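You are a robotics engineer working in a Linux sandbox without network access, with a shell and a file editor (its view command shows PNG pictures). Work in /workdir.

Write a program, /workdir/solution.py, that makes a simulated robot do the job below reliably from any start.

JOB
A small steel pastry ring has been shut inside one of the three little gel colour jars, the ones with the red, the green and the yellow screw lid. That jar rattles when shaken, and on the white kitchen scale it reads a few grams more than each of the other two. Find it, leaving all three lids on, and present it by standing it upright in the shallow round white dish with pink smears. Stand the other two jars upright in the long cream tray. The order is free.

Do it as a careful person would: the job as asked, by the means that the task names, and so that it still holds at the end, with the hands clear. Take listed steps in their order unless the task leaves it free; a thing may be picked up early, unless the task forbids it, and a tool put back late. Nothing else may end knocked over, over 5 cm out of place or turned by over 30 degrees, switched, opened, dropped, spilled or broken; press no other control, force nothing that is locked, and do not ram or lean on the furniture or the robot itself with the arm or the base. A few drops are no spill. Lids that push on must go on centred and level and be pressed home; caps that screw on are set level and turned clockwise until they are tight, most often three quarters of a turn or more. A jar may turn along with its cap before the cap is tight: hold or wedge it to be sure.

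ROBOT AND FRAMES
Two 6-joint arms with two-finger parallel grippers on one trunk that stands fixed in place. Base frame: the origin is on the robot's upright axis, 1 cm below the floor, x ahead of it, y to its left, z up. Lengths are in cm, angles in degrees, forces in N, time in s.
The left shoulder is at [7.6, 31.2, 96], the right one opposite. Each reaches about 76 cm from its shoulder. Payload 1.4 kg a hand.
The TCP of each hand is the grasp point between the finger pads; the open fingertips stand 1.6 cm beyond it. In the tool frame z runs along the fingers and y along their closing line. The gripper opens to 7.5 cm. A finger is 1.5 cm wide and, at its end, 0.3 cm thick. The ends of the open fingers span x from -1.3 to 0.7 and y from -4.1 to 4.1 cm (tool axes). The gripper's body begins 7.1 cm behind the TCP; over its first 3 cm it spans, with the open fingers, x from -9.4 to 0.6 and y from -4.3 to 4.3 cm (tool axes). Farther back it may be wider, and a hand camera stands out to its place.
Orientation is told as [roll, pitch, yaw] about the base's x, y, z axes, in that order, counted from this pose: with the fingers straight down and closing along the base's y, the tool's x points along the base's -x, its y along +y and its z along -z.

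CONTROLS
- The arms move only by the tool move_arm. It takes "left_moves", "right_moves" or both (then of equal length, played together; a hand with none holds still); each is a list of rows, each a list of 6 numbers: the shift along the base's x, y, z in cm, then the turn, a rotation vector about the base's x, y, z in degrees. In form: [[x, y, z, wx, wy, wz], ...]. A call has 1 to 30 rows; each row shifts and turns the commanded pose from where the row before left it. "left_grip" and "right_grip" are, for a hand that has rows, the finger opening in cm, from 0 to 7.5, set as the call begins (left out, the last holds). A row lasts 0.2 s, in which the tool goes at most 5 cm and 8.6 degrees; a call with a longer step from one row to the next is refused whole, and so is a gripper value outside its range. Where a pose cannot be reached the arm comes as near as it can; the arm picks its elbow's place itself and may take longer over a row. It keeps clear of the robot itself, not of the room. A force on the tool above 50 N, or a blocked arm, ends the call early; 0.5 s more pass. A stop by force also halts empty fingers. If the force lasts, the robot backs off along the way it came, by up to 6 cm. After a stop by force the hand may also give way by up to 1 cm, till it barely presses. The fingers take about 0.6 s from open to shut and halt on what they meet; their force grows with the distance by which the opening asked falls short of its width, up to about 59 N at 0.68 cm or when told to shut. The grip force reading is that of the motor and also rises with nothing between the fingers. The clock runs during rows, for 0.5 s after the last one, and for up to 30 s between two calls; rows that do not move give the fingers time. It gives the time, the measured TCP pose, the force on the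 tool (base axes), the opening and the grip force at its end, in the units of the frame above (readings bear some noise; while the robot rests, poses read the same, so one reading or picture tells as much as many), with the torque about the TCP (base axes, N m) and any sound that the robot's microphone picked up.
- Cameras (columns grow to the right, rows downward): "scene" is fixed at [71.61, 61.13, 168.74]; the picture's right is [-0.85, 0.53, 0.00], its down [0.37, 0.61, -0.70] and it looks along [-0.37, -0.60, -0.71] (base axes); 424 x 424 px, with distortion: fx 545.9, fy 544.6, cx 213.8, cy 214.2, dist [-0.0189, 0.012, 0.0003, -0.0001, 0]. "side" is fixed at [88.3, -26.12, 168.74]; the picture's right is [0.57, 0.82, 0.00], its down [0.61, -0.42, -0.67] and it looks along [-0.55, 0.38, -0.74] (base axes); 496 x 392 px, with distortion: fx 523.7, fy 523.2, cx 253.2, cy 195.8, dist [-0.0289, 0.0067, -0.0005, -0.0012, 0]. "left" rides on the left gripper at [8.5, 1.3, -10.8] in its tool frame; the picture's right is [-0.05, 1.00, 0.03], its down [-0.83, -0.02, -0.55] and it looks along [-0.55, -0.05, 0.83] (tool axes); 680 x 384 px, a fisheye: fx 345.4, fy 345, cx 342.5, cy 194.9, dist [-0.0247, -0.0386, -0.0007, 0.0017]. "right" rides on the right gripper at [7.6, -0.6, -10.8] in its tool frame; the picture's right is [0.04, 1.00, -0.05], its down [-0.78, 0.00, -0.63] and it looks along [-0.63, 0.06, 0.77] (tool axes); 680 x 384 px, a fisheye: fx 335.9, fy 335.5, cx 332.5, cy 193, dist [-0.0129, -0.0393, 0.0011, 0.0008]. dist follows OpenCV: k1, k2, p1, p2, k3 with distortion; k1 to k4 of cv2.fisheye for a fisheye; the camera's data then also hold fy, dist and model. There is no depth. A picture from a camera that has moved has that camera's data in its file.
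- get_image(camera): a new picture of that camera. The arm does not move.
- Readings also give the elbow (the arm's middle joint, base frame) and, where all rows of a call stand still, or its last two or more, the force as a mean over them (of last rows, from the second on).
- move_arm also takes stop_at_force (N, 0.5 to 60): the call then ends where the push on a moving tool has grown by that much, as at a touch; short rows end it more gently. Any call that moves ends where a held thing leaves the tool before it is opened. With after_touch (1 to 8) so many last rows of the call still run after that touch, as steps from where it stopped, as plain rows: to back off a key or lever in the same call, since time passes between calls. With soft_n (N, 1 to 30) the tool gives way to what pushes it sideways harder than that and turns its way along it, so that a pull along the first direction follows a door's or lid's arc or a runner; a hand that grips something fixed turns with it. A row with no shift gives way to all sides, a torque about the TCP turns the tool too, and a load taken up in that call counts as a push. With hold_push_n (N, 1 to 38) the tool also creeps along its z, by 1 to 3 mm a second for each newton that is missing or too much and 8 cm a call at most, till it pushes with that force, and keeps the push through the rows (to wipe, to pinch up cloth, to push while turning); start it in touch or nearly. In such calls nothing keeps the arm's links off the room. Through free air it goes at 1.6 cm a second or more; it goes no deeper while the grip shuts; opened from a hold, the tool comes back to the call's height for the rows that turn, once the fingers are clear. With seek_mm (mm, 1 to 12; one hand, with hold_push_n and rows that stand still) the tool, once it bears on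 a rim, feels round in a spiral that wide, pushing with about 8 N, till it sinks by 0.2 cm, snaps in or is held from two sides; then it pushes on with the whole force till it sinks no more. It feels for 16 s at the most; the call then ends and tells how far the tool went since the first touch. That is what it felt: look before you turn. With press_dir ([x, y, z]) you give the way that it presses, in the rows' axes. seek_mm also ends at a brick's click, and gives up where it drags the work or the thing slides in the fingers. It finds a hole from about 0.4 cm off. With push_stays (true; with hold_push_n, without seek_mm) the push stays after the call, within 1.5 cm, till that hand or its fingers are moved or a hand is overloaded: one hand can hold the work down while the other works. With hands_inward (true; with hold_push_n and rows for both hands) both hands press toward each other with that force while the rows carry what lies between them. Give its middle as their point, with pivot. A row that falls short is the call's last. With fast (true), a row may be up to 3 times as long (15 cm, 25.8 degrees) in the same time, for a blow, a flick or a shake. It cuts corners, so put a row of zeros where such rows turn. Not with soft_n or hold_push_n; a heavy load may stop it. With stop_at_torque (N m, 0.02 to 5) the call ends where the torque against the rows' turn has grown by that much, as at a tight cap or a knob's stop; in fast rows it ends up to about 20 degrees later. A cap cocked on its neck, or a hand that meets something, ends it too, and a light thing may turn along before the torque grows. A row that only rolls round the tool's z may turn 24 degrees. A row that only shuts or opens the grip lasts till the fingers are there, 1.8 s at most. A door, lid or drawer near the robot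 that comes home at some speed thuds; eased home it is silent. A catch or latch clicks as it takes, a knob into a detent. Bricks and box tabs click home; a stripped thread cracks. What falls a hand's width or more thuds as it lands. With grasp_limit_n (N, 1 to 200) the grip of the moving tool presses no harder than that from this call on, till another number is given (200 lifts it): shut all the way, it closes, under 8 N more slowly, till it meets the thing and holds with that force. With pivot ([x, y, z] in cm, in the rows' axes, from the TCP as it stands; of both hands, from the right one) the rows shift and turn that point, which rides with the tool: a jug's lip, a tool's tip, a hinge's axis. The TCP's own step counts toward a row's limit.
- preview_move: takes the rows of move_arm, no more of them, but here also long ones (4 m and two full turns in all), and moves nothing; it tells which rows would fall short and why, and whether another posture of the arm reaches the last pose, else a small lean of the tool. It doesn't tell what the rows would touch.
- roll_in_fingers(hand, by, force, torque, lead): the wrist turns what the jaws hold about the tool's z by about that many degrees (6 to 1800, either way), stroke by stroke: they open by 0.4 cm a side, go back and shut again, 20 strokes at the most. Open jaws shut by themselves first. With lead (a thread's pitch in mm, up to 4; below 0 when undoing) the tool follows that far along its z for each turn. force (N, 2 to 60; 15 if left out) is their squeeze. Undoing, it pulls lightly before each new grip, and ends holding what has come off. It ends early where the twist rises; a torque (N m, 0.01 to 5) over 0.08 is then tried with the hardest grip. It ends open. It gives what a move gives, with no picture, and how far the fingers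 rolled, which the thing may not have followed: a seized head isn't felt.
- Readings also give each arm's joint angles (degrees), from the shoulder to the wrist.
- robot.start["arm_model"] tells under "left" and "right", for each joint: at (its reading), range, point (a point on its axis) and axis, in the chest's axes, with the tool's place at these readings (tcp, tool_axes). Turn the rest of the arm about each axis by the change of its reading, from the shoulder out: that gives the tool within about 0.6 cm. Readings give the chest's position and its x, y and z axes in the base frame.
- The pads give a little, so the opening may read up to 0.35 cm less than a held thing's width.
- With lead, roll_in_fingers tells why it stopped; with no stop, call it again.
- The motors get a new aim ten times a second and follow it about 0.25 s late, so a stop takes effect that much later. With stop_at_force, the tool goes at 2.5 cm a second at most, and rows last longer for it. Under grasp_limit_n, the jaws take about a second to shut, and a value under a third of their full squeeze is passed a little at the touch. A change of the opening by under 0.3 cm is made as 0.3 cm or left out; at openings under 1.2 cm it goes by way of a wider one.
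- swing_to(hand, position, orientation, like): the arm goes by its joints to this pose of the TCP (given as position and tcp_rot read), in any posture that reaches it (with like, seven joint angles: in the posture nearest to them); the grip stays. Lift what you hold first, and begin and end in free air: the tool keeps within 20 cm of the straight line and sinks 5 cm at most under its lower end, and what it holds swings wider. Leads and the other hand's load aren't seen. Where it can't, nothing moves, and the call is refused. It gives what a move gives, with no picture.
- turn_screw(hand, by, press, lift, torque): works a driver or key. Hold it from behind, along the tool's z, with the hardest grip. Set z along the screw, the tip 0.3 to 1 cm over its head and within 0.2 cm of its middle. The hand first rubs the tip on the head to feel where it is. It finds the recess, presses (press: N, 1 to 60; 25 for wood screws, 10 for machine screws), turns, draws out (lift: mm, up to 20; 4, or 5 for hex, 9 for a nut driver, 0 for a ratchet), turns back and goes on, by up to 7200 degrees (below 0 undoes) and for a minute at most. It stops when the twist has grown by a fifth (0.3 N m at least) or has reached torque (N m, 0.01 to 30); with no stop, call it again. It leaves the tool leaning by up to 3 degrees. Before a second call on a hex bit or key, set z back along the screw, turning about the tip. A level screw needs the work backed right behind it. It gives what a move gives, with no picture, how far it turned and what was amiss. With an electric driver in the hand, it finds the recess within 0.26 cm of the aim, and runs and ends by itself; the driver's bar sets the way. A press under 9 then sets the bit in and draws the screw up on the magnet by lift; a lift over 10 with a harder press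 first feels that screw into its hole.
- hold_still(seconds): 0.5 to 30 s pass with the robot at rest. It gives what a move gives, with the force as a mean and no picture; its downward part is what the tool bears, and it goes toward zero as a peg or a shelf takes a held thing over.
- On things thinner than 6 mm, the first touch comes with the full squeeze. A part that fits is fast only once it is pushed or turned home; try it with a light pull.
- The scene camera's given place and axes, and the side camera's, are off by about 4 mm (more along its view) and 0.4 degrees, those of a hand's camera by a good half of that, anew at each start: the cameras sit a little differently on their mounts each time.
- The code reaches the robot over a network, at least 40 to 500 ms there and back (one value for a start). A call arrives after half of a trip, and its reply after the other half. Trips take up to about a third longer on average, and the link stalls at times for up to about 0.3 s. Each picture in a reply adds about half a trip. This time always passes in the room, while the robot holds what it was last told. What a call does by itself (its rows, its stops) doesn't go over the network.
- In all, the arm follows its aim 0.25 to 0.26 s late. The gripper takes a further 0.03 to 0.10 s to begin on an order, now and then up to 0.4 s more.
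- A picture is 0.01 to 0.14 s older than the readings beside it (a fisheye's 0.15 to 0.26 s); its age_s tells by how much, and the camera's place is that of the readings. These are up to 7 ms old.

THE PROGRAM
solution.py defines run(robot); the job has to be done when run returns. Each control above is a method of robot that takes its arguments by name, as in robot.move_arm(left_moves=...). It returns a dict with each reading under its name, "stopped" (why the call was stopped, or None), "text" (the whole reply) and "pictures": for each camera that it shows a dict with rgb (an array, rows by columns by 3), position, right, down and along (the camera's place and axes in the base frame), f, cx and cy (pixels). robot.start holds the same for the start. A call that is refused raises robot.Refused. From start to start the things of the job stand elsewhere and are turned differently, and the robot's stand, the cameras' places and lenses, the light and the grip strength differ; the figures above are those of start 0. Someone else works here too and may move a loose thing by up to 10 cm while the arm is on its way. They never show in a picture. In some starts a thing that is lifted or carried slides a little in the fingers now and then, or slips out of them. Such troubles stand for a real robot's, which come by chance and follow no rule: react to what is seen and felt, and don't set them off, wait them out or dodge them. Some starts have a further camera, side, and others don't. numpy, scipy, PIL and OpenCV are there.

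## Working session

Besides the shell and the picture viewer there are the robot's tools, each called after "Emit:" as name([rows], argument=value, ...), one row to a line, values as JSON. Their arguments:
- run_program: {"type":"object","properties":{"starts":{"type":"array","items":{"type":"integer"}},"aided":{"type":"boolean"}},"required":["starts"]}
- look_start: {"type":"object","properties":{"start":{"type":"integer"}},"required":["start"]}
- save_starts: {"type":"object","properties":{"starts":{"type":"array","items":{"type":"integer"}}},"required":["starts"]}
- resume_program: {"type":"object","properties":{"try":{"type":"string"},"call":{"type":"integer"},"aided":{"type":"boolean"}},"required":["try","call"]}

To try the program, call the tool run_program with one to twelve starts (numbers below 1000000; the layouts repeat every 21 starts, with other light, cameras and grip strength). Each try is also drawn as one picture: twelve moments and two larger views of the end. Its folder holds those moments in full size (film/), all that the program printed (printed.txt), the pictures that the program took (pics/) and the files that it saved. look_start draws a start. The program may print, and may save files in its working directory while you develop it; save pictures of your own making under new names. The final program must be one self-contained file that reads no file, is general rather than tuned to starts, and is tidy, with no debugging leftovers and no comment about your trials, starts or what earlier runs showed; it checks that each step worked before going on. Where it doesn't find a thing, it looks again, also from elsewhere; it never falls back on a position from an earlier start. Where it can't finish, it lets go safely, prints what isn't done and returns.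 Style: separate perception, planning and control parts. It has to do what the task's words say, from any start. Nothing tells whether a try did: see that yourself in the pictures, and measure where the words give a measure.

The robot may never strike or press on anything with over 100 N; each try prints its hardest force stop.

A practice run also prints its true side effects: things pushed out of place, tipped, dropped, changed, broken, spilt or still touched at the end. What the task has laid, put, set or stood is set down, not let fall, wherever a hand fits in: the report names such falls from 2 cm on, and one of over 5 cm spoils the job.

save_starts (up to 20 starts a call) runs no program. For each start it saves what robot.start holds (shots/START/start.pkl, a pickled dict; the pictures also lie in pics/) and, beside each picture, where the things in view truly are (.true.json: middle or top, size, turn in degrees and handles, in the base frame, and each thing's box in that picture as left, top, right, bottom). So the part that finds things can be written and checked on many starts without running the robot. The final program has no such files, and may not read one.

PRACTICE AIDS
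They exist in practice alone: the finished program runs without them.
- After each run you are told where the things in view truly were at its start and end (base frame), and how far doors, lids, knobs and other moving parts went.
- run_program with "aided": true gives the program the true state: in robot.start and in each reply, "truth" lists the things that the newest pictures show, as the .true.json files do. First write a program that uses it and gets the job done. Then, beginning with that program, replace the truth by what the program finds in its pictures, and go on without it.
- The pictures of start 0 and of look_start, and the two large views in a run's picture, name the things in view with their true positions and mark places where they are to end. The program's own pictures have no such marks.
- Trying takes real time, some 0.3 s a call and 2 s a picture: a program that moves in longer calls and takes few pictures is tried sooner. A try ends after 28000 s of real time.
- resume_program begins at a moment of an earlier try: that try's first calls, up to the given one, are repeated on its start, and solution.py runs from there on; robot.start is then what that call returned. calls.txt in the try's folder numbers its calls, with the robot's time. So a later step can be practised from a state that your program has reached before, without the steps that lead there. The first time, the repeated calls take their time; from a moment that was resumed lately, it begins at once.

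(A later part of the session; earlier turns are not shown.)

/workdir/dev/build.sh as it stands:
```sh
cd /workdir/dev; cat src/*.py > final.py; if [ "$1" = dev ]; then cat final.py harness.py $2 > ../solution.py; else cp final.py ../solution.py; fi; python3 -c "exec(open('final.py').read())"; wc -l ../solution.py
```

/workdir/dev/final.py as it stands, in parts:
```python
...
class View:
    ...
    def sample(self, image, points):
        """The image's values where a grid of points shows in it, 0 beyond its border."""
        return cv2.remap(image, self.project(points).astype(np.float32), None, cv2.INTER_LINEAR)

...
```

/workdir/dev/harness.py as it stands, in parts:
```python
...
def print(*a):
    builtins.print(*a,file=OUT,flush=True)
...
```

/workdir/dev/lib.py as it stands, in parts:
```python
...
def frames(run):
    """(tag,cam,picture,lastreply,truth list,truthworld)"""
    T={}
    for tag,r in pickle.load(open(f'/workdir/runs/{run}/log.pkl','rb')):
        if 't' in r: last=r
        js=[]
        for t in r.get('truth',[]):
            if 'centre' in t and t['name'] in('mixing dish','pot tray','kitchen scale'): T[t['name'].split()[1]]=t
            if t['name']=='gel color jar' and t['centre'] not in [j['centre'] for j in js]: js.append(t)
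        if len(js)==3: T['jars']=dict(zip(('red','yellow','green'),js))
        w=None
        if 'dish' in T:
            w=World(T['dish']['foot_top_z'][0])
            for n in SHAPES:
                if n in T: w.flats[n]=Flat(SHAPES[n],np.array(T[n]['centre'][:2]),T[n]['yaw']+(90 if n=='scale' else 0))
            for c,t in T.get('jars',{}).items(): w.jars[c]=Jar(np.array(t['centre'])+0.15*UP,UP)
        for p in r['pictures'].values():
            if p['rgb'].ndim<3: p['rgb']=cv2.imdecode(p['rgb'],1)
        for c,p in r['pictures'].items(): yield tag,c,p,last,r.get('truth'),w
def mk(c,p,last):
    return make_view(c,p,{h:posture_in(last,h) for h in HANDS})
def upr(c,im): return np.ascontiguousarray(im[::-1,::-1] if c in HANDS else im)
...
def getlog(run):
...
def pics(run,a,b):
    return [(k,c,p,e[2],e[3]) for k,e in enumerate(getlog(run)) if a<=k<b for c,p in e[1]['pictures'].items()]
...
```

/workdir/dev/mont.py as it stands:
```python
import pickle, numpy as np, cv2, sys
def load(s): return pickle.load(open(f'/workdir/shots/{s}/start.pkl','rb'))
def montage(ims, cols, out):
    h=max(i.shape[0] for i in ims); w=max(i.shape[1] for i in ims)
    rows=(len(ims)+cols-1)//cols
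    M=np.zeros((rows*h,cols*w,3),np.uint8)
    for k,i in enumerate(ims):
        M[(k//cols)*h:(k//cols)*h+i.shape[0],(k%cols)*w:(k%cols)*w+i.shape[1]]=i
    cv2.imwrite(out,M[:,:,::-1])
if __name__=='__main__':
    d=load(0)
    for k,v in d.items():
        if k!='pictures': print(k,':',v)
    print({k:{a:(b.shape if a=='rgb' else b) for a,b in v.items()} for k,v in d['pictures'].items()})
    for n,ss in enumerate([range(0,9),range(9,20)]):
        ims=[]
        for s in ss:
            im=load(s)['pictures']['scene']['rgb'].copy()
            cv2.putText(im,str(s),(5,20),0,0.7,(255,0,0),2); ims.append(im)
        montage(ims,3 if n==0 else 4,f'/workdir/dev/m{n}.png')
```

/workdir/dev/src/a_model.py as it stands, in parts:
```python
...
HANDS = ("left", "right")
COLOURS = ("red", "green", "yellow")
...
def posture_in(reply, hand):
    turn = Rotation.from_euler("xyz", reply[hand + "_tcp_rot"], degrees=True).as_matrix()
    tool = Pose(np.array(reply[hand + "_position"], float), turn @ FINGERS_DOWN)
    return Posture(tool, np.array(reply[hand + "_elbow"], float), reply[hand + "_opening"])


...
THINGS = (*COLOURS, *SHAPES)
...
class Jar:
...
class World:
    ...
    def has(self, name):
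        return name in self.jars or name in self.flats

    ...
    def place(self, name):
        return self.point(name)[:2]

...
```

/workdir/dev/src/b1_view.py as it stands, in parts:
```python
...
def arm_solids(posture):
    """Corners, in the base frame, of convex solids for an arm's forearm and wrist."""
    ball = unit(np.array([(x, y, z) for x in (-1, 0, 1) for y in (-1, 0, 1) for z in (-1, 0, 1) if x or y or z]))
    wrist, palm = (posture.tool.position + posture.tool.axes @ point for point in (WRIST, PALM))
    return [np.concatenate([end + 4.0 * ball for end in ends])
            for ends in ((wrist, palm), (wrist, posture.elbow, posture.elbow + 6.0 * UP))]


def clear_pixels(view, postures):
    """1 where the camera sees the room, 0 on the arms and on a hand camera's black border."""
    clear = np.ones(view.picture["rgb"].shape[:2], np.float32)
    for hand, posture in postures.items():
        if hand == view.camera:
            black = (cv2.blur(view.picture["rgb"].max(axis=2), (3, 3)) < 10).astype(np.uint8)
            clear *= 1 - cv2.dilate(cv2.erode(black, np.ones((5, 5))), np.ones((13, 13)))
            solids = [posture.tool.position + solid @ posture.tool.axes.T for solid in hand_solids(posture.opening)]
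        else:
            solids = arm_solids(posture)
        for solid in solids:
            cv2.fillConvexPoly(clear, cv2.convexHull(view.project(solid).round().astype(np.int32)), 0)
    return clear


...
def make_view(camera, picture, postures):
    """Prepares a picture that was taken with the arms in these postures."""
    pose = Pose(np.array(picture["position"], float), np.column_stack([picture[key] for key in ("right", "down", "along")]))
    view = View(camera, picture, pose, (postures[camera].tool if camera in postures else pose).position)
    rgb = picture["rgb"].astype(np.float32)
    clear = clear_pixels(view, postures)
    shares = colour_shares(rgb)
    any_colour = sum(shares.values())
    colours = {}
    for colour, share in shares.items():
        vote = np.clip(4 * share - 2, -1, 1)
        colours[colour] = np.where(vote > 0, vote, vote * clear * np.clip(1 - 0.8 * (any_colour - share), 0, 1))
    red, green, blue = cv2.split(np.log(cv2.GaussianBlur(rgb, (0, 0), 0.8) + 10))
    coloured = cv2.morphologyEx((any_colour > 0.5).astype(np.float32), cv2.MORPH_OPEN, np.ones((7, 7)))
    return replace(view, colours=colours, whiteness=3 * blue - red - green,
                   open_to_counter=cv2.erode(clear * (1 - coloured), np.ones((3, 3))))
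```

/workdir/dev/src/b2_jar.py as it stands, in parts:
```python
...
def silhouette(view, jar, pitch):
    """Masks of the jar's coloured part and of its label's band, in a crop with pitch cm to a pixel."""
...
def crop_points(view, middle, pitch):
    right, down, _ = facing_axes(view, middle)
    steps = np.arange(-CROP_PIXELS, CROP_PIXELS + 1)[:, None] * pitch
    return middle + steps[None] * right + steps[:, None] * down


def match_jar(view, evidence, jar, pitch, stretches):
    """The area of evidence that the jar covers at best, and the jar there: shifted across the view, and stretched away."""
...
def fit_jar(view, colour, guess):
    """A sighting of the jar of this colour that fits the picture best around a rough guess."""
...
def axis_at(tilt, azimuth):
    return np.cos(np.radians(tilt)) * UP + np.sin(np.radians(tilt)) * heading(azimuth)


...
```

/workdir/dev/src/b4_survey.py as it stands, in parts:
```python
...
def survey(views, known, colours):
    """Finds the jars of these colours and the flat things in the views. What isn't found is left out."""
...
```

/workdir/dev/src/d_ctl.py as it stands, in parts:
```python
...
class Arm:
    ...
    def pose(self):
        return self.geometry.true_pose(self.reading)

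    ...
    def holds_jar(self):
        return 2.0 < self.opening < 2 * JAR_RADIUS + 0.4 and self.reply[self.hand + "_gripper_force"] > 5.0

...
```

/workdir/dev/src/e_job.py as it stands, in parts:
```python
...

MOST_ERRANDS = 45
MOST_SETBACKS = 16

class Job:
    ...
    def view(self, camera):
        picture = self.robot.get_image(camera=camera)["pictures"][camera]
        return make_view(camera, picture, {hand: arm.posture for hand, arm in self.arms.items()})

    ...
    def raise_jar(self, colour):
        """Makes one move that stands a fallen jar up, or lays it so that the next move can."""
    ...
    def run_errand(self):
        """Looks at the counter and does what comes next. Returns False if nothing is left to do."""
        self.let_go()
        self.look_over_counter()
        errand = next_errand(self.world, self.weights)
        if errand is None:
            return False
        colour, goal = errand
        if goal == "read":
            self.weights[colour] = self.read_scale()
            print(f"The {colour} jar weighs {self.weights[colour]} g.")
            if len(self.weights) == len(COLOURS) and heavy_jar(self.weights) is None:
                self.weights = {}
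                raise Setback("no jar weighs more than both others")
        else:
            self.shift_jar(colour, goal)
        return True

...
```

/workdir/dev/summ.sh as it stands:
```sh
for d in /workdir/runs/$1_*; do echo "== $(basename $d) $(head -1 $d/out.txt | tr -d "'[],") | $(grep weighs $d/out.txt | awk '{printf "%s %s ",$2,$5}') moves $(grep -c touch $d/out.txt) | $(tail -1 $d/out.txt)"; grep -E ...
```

```bash
cd /workdir/runs; for d in 015_*; do echo == $d; grep -E 'TOPPLE|TURN|touch|!|Setback|None|False|unseen|Error' $d/out.txt | grep -v 'watch unseen' | cut -c1-200; done
```

```text
== 015_start35
TOPPLE green [ 55.8 -23.3]
   touch True 0.2 green [56.4, -22.6] scale [-1.7  2.9] foot 1.0 tilt 61 2.87
  !JAR green [56.4, -22.6, 94.9] [56.9, -22.4, 94.2] 94 set_down 52.4 [26.77, 36.18, 110.83] [55.55, -21.95, 95.03]
  TURN green [ 56.5 -22.6  94. ] scale tilt 94 az 138 cost 0.5 right sw -52 p 46 yz 0.00 -> sw 116 p -48 yz 0.00 UP [ 55.6 -26.5] scale
   touch True 0.8 green [55.5, -26.0] scale [-0.3 -0.3] foot 1.8 tilt 1 2.94
TOPPLE red [44.8  1.5]
  !MOVED tray [42.0, 10.7, 91.4] [42.1, 10.4, 91.4] set_down 170.8 [45.09, 3.7, 94.0] [27.67, -36.09, 111.33]
   touch True 0.2 red [45.4, 1.8] tray [-8.8 -1.6] foot -0.1 tilt 60 2.9
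  !JAR red [45.4, 1.8, 93.5] [45.5, 2.9, 92.8] 94 set_down 174.2 [45.36, 3.39, 94.0] [27.67, -36.09, 111.33]
  !MOVED tray [42.2, 10.1, 91.4] [41.9, 10.3, 91.4] g/look_over_counter/withdraw 176.4 [44.4, 5.67, 103.73] [27.67, -36.09, 111.33]
  TURN red [45.2  3.  92.5] tray tilt 94 az 98 cost 11.3 right sw 48 p 44 yz -0.17 -> sw 57 p 48 yz -0.00 lie [42.5  5.5] tray
  !MOVED tray [41.9, 10.3, 91.4] [42.0, 10.6, 91.4] raise_jar/pick/close_in 197.0 [27.24, 36.41, 111.68] [45.04, 1.94, 92.93]
  !MOVED tray [42.1, 10.7, 91.4] [42.4, 10.7, 91.4] raise_jar/pick 200.6 [27.24, 36.41, 111.68] [45.2, 1.99, 92.74]
  !MOVED tray [42.5, 10.7, 91.4] [42.6, 11.0, 91.4] raise_jar/set_down 211.6 [27.24, 36.41, 111.68] [44.03, 4.96, 92.99]
   touch True 1.4 red [43.3, 6.9] tray [-4.2  0.1] foot 0.4 tilt 89 3.43
  TURN red [43.1  6.7 92.5] tray tilt 94 az 108 cost 0.7 left sw -42 p 46 yz 0.00 -> sw 107 p -42 yz 0.00 UP [43.  6.] tray
  !TEXT 239.6 raise_jar/pick ['stopped in row 4 (left hand): the held thing left the tool; the commanded pose is now the measured one']
Setback the left arm stopped short (stopped in row 4 (left hand): the held thing left the tool; the commanded pose is now the measured one)
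  TURN red [42.7  6.8 92.5] tray tilt 94 az 108 cost 3.1 left sw -54 p 46 yz 0.00 -> sw 107 p -42 yz 0.00 UP [43.3  6. ] tray
   touch True 1.4 red [43.6, 5.8] tray [-5.2 -0. ] foot 0.3 tilt 8 3.0
TOPPLE green [ 54.2 -14.6]
   touch True 0.6 green [53.4, -13.8] scale [-9.9  7.6] foot 1.4 tilt 57 2.9
  !JAR green [53.4, -13.8, 95.0] [49.3, -13.3, 93.3] 119 set_down 337.6 [27.62, 35.93, 110.65] [53.12, -12.91, 95.35]
  !JAR green [49.3, -13.3, 93.3] [47.1, -12.1, 92.4] 94 g/look_over_counter/withdraw 339.2 [27.62, 35.93, 110.65] [49.97, -13.62, 100.35]
  TURN green [ 47.1 -12.2  92.2] None tilt 94 az 102 cost 12.8 right sw 104 p -10 yz 0.00 -> sw 11 p 66 yz 0.00 UP [ 55.8 -26.4] scale
  !TEXT 364.8 raise_jar/carry ['stopped in row 1 (right hand): the held thing left the tool; the commanded pose is now the measured one']
Setback the right arm stopped short (stopped in row 1 (right hand): the held thing left the tool; the commanded pose is now the measured one)
  TURN green [ 48.4 -12.7  92.2] None tilt 94 az 98 cost 13.5 right sw -83 p 40 yz 0.00 -> sw -113 p -42 yz 0.00 UP [55.3 -8.4] None
   #313 aimflat False [-0.9  0.8  0.1]
   touch True 1.2 green [55.9, -9.5] dish [ -1.1 -14.7] foot 0.3 tilt 14 2.97
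  !JAR green [55.9, -9.5, 93.6] [55.8, -10.4, 92.8] 0 raise_jar/set_down 409.4 [27.62, 35.92, 110.65] [56.34, -9.41, 95.16]
== 015_start36
TOPPLE red [62.3 -6.4]
   touch True 0.3 red [62.2, -5.7] dish [-8.3 -5.4] foot -0.3 tilt 57 2.9
  !JAR red [62.2, -5.7, 93.3] [68.7, -8.3, 92.6] 94 set_down 107.8 [27.2, 35.96, 111.19] [62.37, -7.1, 94.7]
  !JAR red [68.7, -8.3, 92.6] [72.8, -10.5, 92.6] 94 g/look_over_counter/withdraw 110.0 [27.2, 35.96, 111.19] [61.06, -7.65, 104.78]
  TURN red [ 72.9 -10.7  92.4] None tilt 94 az -124 None
Setback no hand gets at the fallen red jar
  TURN red [ 72.9 -10.7  92.3] None tilt 94 az -124 None
Setback no hand gets at the fallen red jar
  TURN red [ 72.9 -10.7  92.3] None tilt 94 az -124 None
Setback no hand gets at the fallen red jar
  TURN red [ 72.9 -10.7  92.3] None tilt 94 az -124 None
Setback no hand gets at the fallen red jar
== 015_start37
TOPPLE red [ 49.6 -30.7]
   touch True 0.1 red [50.1, -31.2] scale [7.6 7.2] foot 1.0 tilt 58 2.91
  !JAR red [50.1, -31.2, 94.1] [50.0, -30.6, 93.7] 79 set_down 69.6 [27.02, 35.91, 110.71] [49.9, -29.63, 94.79]
  !JAR red [50.0, -30.6, 93.7] [51.6, -29.8, 93.0] 103 g/look_over_counter/withdraw 71.5 [27.02, 35.91, 110.71] [46.27, -30.56, 101.93]
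  TURN red [ 51.4 -29.4  93.3] None tilt 98 az 112 cost 0.4 right sw 109 p -44 yz -0.00 -> sw -7 p 54 yz 0.00 UP [ 47.8 -24.8] None
   touch True 0.8 red [48.2, -25.0] scale [ 6.2 13.5] foot -0.1 tilt 3 2.94
TOPPLE green [ 43.4 -17.9]
   touch True -0.0 green [44.2, -17.9] dish [-8.6  2. ] foot -0.9 tilt 60 2.88
  !JAR green [44.2, -17.9, 92.3] [44.5, -18.0, 91.5] 94 set_down 201.4 [27.02, 35.92, 110.71] [43.36, -17.89, 92.85]
  TURN green [ 44.1 -17.8  91.7] None tilt 94 az 142 cost 0.8 right sw -58 p 46 yz 0.00 -> sw 104 p -42 yz 0.00 UP [ 39.8 -20.9] None
  !TEXT 233.5 raise_jar/pick ['stopped in row 4 (right hand): the held thing left the tool; the commanded pose is now the measured one']
Setback the right arm stopped short (stopped in row 4 (right hand): the held thing left the tool; the commanded pose is now the measured one)
  TURN green [ 45.2 -18.9  91.6] None tilt 94 az 138 cost 1.4 right sw -60 p 46 yz 0.00 -> sw 104 p -42 yz 0.00 UP [ 39.8 -20.8] None
  !TEXT 263.0 raise_jar/pick ['stopped in row 4 (right hand): the held thing left the tool; the commanded pose is now the measured one']
Setback the right arm stopped short (stopped in row 4 (right hand): the held thing left the tool; the commanded pose is now the measured one)
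  TURN green [ 45.2 -19.   91.6] None tilt 94 az 138 cost 1.3 right sw -60 p 46 yz 0.00 -> sw 104 p -42 yz 0.00 UP [ 39.8 -20.9] None
   #205 aimflat False [-0.8  0.7  0.3]
   touch True 0.6 green [40.9, -21.2] dish [-7.6  6.6] foot -0.2 tilt 5 2.94
TOPPLE green [ 46.2 -14. ]
   touch True 0.2 green [46.6, -14.4] dish [-8.7 -2.2] foot -0.3 tilt 58 2.94
  !JAR green [46.6, -14.4, 92.3] [45.2, -14.4, 91.5] 94 set_down 371.3 [27.03, 35.89, 110.7] [45.62, -13.24, 93.06]
  TURN green [ 44.9 -14.   91.6] None tilt 94 az 116 cost 6.8 right sw -85 p 10 yz 0.00 -> sw -73 p 6 yz -0.00 lie [ 39.8 -20.9] None
   #274 aimflat False [-0.3  0.4  0.1]
   touch True 0.8 green [40.3, -21.3] dish [-7.3  7.1] foot -0.9 tilt 92 3.44
  TURN green [ 40.1 -21.1  91.6] None tilt 94 az 116 cost 2.4 right sw -70 p 46 yz -0.00 -> sw 101 p -42 yz 0.00 UP [ 45.8 -16.9] None
  !TEXT 439.6 raise_jar/pick ['stopped in row 4 (right hand): the held thing left the tool; the commanded pose is now the measured one']
Setback the right arm stopped short (stopped in row 4 (right hand): the held thing left the tool; the commanded pose is now the measured one)
  TURN green [ 40.1 -21.1  91.6] None tilt 94 az 124 cost 1.0 right sw -74 p 46 yz -0.00 -> sw 101 p -42 yz 0.00 UP [ 45.8 -16.9] None
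   #341 aimflat False [-0.4  0.7  0.2]
   touch True 0.7 green [46.5, -17.4] dish [-10.4   0.4] foot -0.1 tilt 5 2.94
== 015_start38
TOPPLE red [ 43.2 -22. ]
   touch True -0.1 red [43.3, -20.6] scale [-4.5  3.2] foot 1.3 tilt 56 2.81
  !JAR red [43.3, -20.6, 93.5] [45.3, -20.3, 92.8] 94 set_down 110.2 [26.85, 35.89, 110.88] [44.16, -21.87, 94.3]
  TURN red [ 45.7 -20.6  92.6] scale tilt 94 az -60 cost 8.7 right sw -75 p 20 yz 0.00 -> sw 75 p 24 yz -0.00 lie [ 45.8 -10.1] None
   #53 aim None [-0.5 -0.5 -0.6]
   #55 aim None [-0.5 -0.5 -0.6]
Setback the red jar is not where it was
  TURN red [ 45.7 -20.6  92.6] scale tilt 94 az -60 cost 8.7 right sw -75 p 20 yz 0.00 -> sw 75 p 24 yz -0.00 lie [ 45.6 -10. ] None
   #64 aim None [-0.5 -0.5 -0.6]
   #69 aim None [ 1.  -0.9 -1.1]
Setback the red jar is not where it was
  TURN red [ 45.7 -20.6  92.6] scale tilt 94 az -64 cost 7.0 right sw -87 p -22 yz -0.00 -> sw -6 p 60 yz 0.00 UP [ 44.8 -26. ] scale
   touch True 1.8 red [44.5, -25.8] scale [-0.1  0.2] foot 2.4 tilt 19 3.0
  !JAR red [44.5, -25.8, 94.5] [43.4, -26.6, 93.2] 0 raise_jar/set_down 210.0 [26.85, 35.89, 110.88] [44.7, -25.22, 98.11]
TOPPLE green [50.3  7.4]
   touch True -0.1 green [49.8, 6.5] dish [-10.    3.2] foot -0.3 tilt 60 2.92
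  !JAR green [49.8, 6.5, 91.7] [49.6, 5.3, 91.0] 94 set_down 272.1 [50.27, 8.11, 92.28] [26.92, -35.58, 112.23]
  TURN green [49.8  5.6 90.8] None tilt 94 az 78 cost 1.8 left sw -75 p 46 yz 0.00 -> sw -127 p -48 yz 0.00 UP [38.7 16.2] tray
   touch True 0.7 green [38.9, 15.9] tray [4.5 0.3] foot 0.4 tilt 1 2.92
```

```bash
cd /workdir/dev; cat > a3.py <<'E'
exec(open('lib.py').read())
ims=[]
for run in sys.argv[1:]:
    L=getlog(run)
    for k,(tag,r,last,T) in enumerate(L):
        if tag=='raise_jar/pick' and L[k-1][0].startswith('raise_jar/pick/close_in'):
            h=min(HANDS,key=lambda h:r[h+'_position'][2]);c=min(COLOURS,key=lambda c:np.linalg.norm(np.subtract(T[c]['centre'],r[h+'_position'])))
            r2=L[k+1][1]
            print(run,k,'open',r[h+'_opening'],r[h+'_gripper_force'],'jar',L[k-1][3][c]['centre'],T[c]['centre'],T[c]['tilt'],'->',r2[h+'_opening'],L[k+1][3][c]['centre'],'z',L[k-1][2][h+'_position'][2],r[h+'_position'][2],'cnt',T['dish']['foot_top_z'][0],bool(r2['stopped']))
            kk,cam,p,last,_=[x for x in pics(run,k-6,k) if x[1]==h][-1]
            v=mk(cam,p,last);im=v.sample(p['rgb'],crop_points(v,np.array(last[h+'_position']),0.1));im=cv2.resize(upr(cam,im),None,fx=2.2,fy=2.2);cv2.putText(im,f'{k} {"LOST" if r2["stopped"] else "ok"}',(5,15),0,0.5,(255,0,255),1);ims.append(im)
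for kk,cam,p,last,_ in pics('015_start38',52,56):
    v=mk(cam,p,last);im=v.sample(p['rgb'],crop_points(v,np.array(_['red']['centre']),0.15));ims.append(cv2.resize(upr(cam,im),None,fx=2.2,fy=2.2))
montage(ims,6,'m0.png')
E
python3 a3.py 015_start35 015_start37 015_start38
```

```text
015_start35 63 open 2.94 25.8 jar [56.9, -22.3, 94.2] [57.0, -22.5, 94.2] 94 -> 2.94 [56.7, -22.5, 95.9] z 93.95 93.88 cnt 90.7 False
015_start35 149 open 3.46 25.6 jar [45.4, 3.5, 92.8] [45.0, 3.8, 92.8] 94 -> 3.46 [44.6, 3.5, 94.9] z 92.94 92.74 cnt 90.7 False
015_start35 179 open 2.94 27.7 jar [43.1, 6.9, 92.8] [43.1, 6.8, 92.8] 94 -> 0.0 [42.7, 6.9, 92.8] z 92.85 92.68 cnt 90.7 True
015_start35 198 open 3.0 27.5 jar [42.7, 6.9, 92.8] [42.9, 6.8, 92.8] 94 -> 3.0 [42.9, 6.8, 95.4] z 92.65 92.82 cnt 90.7 False
015_start35 277 open 3.46 27.8 jar [47.1, -12.1, 92.4] [47.5, -11.8, 92.4] 94 -> 3.56 [47.7, -12.1, 93.6] z 92.71 92.73 cnt 90.7 False
015_start35 301 open 2.97 26.2 jar [48.5, -12.6, 92.4] [49.4, -12.9, 92.4] 94 -> 2.97 [49.3, -12.9, 96.4] z 92.51 92.51 cnt 90.7 False
015_start37 56 open 2.94 25.9 jar [51.6, -29.8, 93.0] [51.6, -29.8, 93.0] 103 -> 2.94 [51.5, -29.9, 94.4] z 92.97 92.84 cnt 89.9 False
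015_start37 146 open 2.91 26.6 jar [44.5, -18.0, 91.5] [44.6, -17.9, 91.5] 94 -> 0.0 [45.6, -19.2, 91.5] z 91.71 91.84 cnt 89.9 True
015_start37 168 open 2.91 27.0 jar [45.6, -19.2, 91.5] [45.7, -19.2, 91.5] 94 -> 0.84 [45.6, -19.3, 91.5] z 91.33 91.33 cnt 89.9 True
015_start37 186 open 2.94 25.8 jar [45.6, -19.3, 91.5] [45.5, -19.4, 91.5] 94 -> 2.94 [45.2, -19.5, 94.3] z 91.48 91.25 cnt 89.9 False
015_start37 268 open 3.47 26.2 jar [45.2, -14.4, 91.5] [45.1, -14.5, 91.5] 94 -> 3.47 [44.9, -14.5, 94.9] z 92.08 91.86 cnt 89.9 False
015_start37 303 open 2.94 26.5 jar [40.4, -21.4, 91.5] [40.4, -21.4, 91.5] 94 -> 0.0 [40.3, -21.3, 91.5] z 91.5 91.58 cnt 89.9 True
015_start37 320 open 2.94 27.1 jar [40.3, -21.3, 91.5] [40.4, -21.3, 91.5] 94 -> 2.94 [40.3, -21.4, 94.7] z 91.63 91.46 cnt 89.9 False
015_start38 88 open 3.0 27.9 jar [45.2, -20.4, 92.8] [44.1, -20.3, 92.8] 94 -> 3.0 [44.3, -20.4, 93.9] z 93.27 93.28 cnt 89.3 False
015_start38 162 open 2.92 26.2 jar [49.6, 5.3, 91.0] [49.6, 5.3, 91.0] 94 -> 2.92 [49.8, 5.2, 94.8] z 91.28 91.29 cnt 89.3 False
```

View /workdir/dev/m0.png

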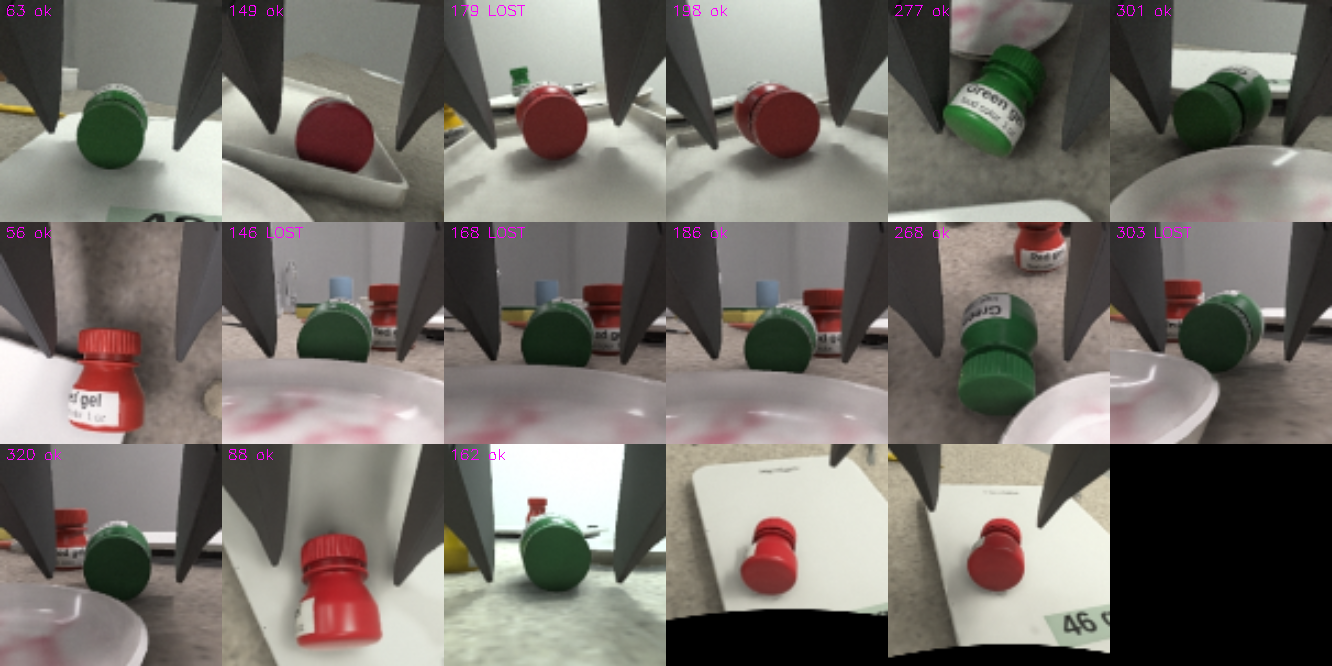

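```bash
cd /workdir/dev; sed -n '/TURN red/,+12p' ../runs/015_start38/out.txt | head -40; cat > a4.py <<'E'
exec(open('lib.py').read())
for kk,cam,p,last,T in pics('015_start38',52,88):
    if cam!='right': continue
    v=mk(cam,p,last);j=Jar(np.array([45.7,-20.6,92.6]),axis_at(94,-60));s=fit_jar(v,'red',j);print(kk,getlog('015_start38')[kk][0],s.quality.round(2),(s.place(v)-j.middle).round(1),last['right_tcp_rot'],last['right_joint angles'])
import collections
X=[]
for s in range(21):
    t=json.load(open(glob.glob(f'/workdir/shots/{s}/pics/*scene.true.json')[0]))
    t=t if isinstance(t,list) else t.get('things',t)
    js=[x['centre'] for x in t if x['name']=='gel color jar'];X.append((s,round(max(j[0] for j in js)),round(max(min(np.hypot(j[0]-6,j[1]-y) for y in (30,-30)) for j in js))))
print(X)
E
python3 a4.py
```

```text
  TURN red [ 45.7 -20.6  92.6] scale tilt 94 az -60 cost 8.7 right sw -75 p 20 yz 0.00 -> sw 75 p 24 yz -0.00 lie [ 45.8 -10.1] None
   #53 aim None [-0.5 -0.5 -0.6]
   #55 aim None [-0.5 -0.5 -0.6]
Setback the red jar is not where it was
137.1 #60 survey dz -0.2 common [0.1 0. ] rel [0.4 0.1 0.  0.  0.4 0.1] tilts [(94, 94)] bare 87
  TURN red [ 45.7 -20.6  92.6] scale tilt 94 az -60 cost 8.7 right sw -75 p 20 yz 0.00 -> sw 75 p 24 yz -0.00 lie [ 45.6 -10. ] None
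   #64 aim None [-0.5 -0.5 -0.6]
   #66 aim 1.63 [ 1.  -0.9 -1.1]
   #69 aim None [ 1.  -0.9 -1.1]
Setback the red jar is not where it was
160.6 #74 survey dz -0.2 common [0.1 0. ] rel [0.4 0.1 0.  0.  0.4 0.1] tilts [(94, 94)] bare 87
  TURN red [ 45.7 -20.6  92.6] scale tilt 94 az -64 cost 7.0 right sw -87 p -22 yz -0.00 -> sw -6 p 60 yz 0.00 UP [ 44.8 -26. ] scale
   #78 aim 0.85 [ 0.3 -0.7 -0.6]
52 raise_jar/approach/g/aim_at_jar 0.91 [-0.7  1.2  1.4] [4.5, -24.4, -61.2] [21.4, 27.0, 0.0, 58.6, 86.2, 113.5, 79.9]
54 raise_jar/pick/close_in/g/aim_at_jar 0.68 [-3.1  4.1  4.8] [1.0, -24.0, -60.0] [20.3, 28.4, 0.0, 68.8, 77.4, 113.4, 79.0]
58 g/look_over_counter 0.94 [0.8 0.2 1.9] [-0.2, -31.5, 8.9] [-19.8, -19.5, 0.0, 91.1, 80.1, 75.6, -25.0]
63 raise_jar/approach/g/aim_at_jar 0.9 [-0.8  1.3  1.6] [4.9, -24.1, -61.5] [21.1, 26.4, 0.0, 59.8, 85.2, 113.1, 79.8]
65 raise_jar/pick/close_in/g/aim_at_jar 0.65 [-3.5  4.9  5.7] [1.3, -23.8, -60.2] [20.2, 28.1, 0.0, 68.7, 77.6, 113.2, 79.0]
68 raise_jar/pick/close_in/g/aim_at_jar 0.72 [-2.7  3.8  3. ] [0.0, -23.3, -59.4] [21.5, 26.0, 0.0, 72.7, 77.4, 113.0, 80.1]
72 g/look_over_counter 0.94 [0.8 0.2 2. ] [-0.3, -31.9, 8.9] [-20.9, -22.1, 0.0, 91.6, 82.0, 75.1, -25.9]
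77 raise_jar/approach/g/aim_at_jar 0.96 [ 0.  -0.1 -0.1] [9.0, 16.9, -72.9] [-1.2, 27.8, 0.0, 62.7, 86.0, 71.3, 73.7]
79 raise_jar/pick/close_in/g/aim_at_jar 0.95 [-0.3 -0.3 -0. ] [1.2, 18.2, -75.3] [-1.0, 35.3, 0.0, 64.5, 84.1, 72.1, 73.9]
81 raise_jar/pick/close_in/g/aim_at_jar 0.95 [-0.3 -0.6 -0.2] [0.2, 18.3, -75.5] [-1.3, 35.9, 0.0, 65.2, 83.9, 72.4, 73.5]
84 raise_jar/pick/close_in/g/aim_at_jar 0.96 [-0.4 -0.6  0. ] [0.7, 18.2, -75.3] [-2.3, 36.5, 0.0, 72.1, 76.3, 72.4, 72.4]
[(0, 57, 57), (1, 52, 54), (2, 54, 53), (3, 56, 56), (4, 58, 59), (5, 57, 58), (6, 56, 55), (7, 62, 61), (8, 52, 52), (9, 55, 56), (10, 58, 59), (11, 58, 57), (12, 62, 62), (13, 56, 56), (14, 56, 55), (15, 68, 65), (16, 54, 56), (17, 55, 57), (18, 63, 61), (19, 64, 62), (20, 63, 61)]
```

```bash
cd /workdir/dev; cat > a4.py <<'E'
exec(open('lib.py').read())
ims=[]
for kk,cam,p,last,T in pics('015_start38',54,69):
    if cam!='right' or kk in(58,63): continue
    v=mk(cam,p,last);j=Jar(np.array([45.7,-20.6,92.6]),axis_at(94,-60));s=fit_jar(v,'red',j)
    print([round(match_jar(v,v.colours['red'],j,0.13,[st])[0],1) for st in np.geomspace(0.6,1.9,9)])
    for jj in (Jar(s.place(v),j.axis),match_jar(v,v.colours['red'],j,0.1,[0.85,0.9,0.95])[1]):
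        pts=crop_points(v,jj.middle,0.09);co,la=(np.pad(m,50-len(m)//2) for m in silhouette(v,jj,0.09));e=v.sample(v.colours['red'],pts)
        ims+=[cv2.resize(x,None,fx=2.5,fy=2.5) for x in (v.sample(p['rgb'],pts),np.dstack([(e+1)*127,co*150,la*200]).astype(np.uint8))]
montage(ims,4,'m0.png')
E
python3 a4.py
```

```text
[np.float64(15.1), np.float64(15.1), np.float64(15.0), np.float64(15.1), np.float64(13.7), np.float64(10.4), np.float64(7.8), np.float64(5.9), np.float64(4.4)]
[np.float64(15.2), np.float64(15.1), np.float64(15.1), np.float64(15.1), np.float64(13.7), np.float64(10.4), np.float64(7.8), np.float64(5.9), np.float64(4.4)]
[np.float64(15.3), np.float64(15.5), np.float64(15.4), np.float64(15.4), np.float64(13.6), np.float64(10.3), np.float64(7.7), np.float64(5.8), np.float64(4.3)]
```

View /workdir/dev/m0.png

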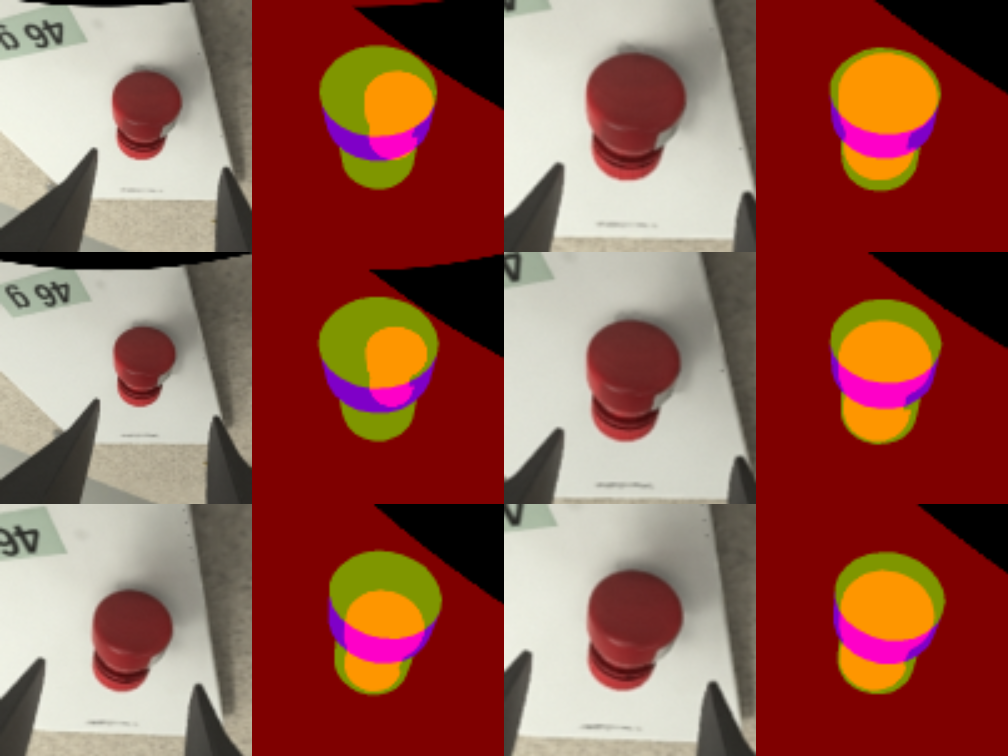

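```bash
cd /workdir/dev; python3 - <<'E'
s=open('src/b1_view.py').read()
s=s.replace("            solids = arm_solids(posture)\n        for solid in solids:","            solids = [solid[(solid - view.pose.position) @ view.pose.axes[:, 2] > 0] for solid in arm_solids(posture)]\n        for solid in filter(len, solids):")
s=s.replace("vote * clear * np.clip(1 - 0.8 * (any_colour - share), 0, 1))","vote * np.clip(clear - 0.8 * (any_colour - share), 0.05, 1))")
open('src/b1_view.py','w').write(s)
E
cat > mkw.py <<'E'
exec(open('lib.py').read())
W=pickle.load(open('worlds.pkl','rb'))[:12];have={int(r[-2:])%21 for r,_,_ in W}
for s in range(21):
    if s in have: continue
    st=load(s);w=survey({c:mk(c,p,st) for c,p in st['pictures'].items()},World(),COLOURS).world
    if not all(map(w.has,THINGS)) and s+21<40:
        st=load(s+21);w=survey({c:mk(c,p,st) for c,p in st['pictures'].items()},World(),COLOURS).world
    print(s,[n for n in THINGS if not w.has(n)],len(w.bare))
    if all(map(w.has,THINGS)):
        st['pictures']={c:{k:v for k,v in p.items() if k!='rgb'} for c,p in st['pictures'].items()};W.append(('%02d'%s,st,w))
pickle.dump(W,open('worlds.pkl','wb'))
E
export OMP_NUM_THREADS=1 OPENBLAS_NUM_THREADS=1; python3 mkw.py; python3 tp.py 2 5 > o1 & python3 tp.py 3 5 > o2; wait; cat o1 o2 | wc -l; grep -h NONE o1 o2 | sort; cat o1 o2 | awk '$NF>100' | grep -v NONE
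```

```text
3 [] 62
6 [] 41
14 [] 72
15 [] 89
16 [] 76
17 [] 72
18 [] 68
19 [] 61
20 [] 76
210
03 [ 47. -15.] None az    9 0.9s NONE
06 [ 64. -12.] None az  152 1.1s NONE
14 [59.  0.] None az   95 1.2s NONE
15 [ 56. -13.] None az    1 1.2s NONE
15 [ 59. -20.] scale az  -53 1.4s NONE
15 [ 62. -19.] scale az  -72 1.4s NONE
15 [ 66. -22.] scale az   65 1.3s NONE
15 [ 67. -21.] scale az   66 1.3s NONE
15 [ 68. -17.] scale az   25 1.2s NONE
15 [ 69. -20.] scale az   73 1.4s NONE
15 [64. 13.] None az  -80 1.2s NONE
15 [69. 15.] None az   65 1.2s NONE
19 [ 50. -17.] None az -171 1.1s NONE
20 [ 60. -21.] None az  -44 1.4s NONE
20 [61.  3.] None az -121 1.6s NONE
25 [ 57. -25.] None az  173 1.2s NONE
28 [ 64. -18.] scale az   97 1.4s NONE
33 [58.  7.] None az   74 1.6s NONE
33 [61. -4.] None az  102 1.5s NONE
34 [54. -1.] None az   62 2.7s cost 21.4 r sw   44 p  26 yz -0.17 -> sw   66 p  30 yz -0.00 lie [47. -1.] None way 119
03 [59.  4.] None az   18 2.0s cost 8.7 r sw   -3 p  44 yz 0.00 -> sw   37 p  48 yz -0.00 lie [46.  8.] tray way 306
06 [60. -1.] None az -121 2.0s cost 9.6 r sw   19 p  40 yz -0.00 -> sw   40 p  36 yz 0.00 lie [46.  6.] None way 293
32 [59.  7.] None az -142 2.1s cost 18.0 r sw    3 p  46 yz 0.00 -> sw  121 p -48 yz 0.00 UP [47.  8.] tray way 464
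```

```bash
cd /workdir/dev; python3 - <<'E'
s=open('src/e_job.py').read()
s=s.replace("MOST_ERRANDS = 45\nMOST_SETBACKS = 16","MOST_ERRANDS = 70\nMOST_SETBACKS = 25")
s=s.replace('''        if goal == "read":
            self.weights''','''        if goal == "raise":
            self.raise_jar(colour)
        elif goal == "read":
            self.weights''')
open('src/e_job.py','w').write(s)
E
sed -i 's/touch False|Error/touch False|TURN|Error/' summ.sh; sh build.sh dev
```

```text
1646 ../solution.py
```

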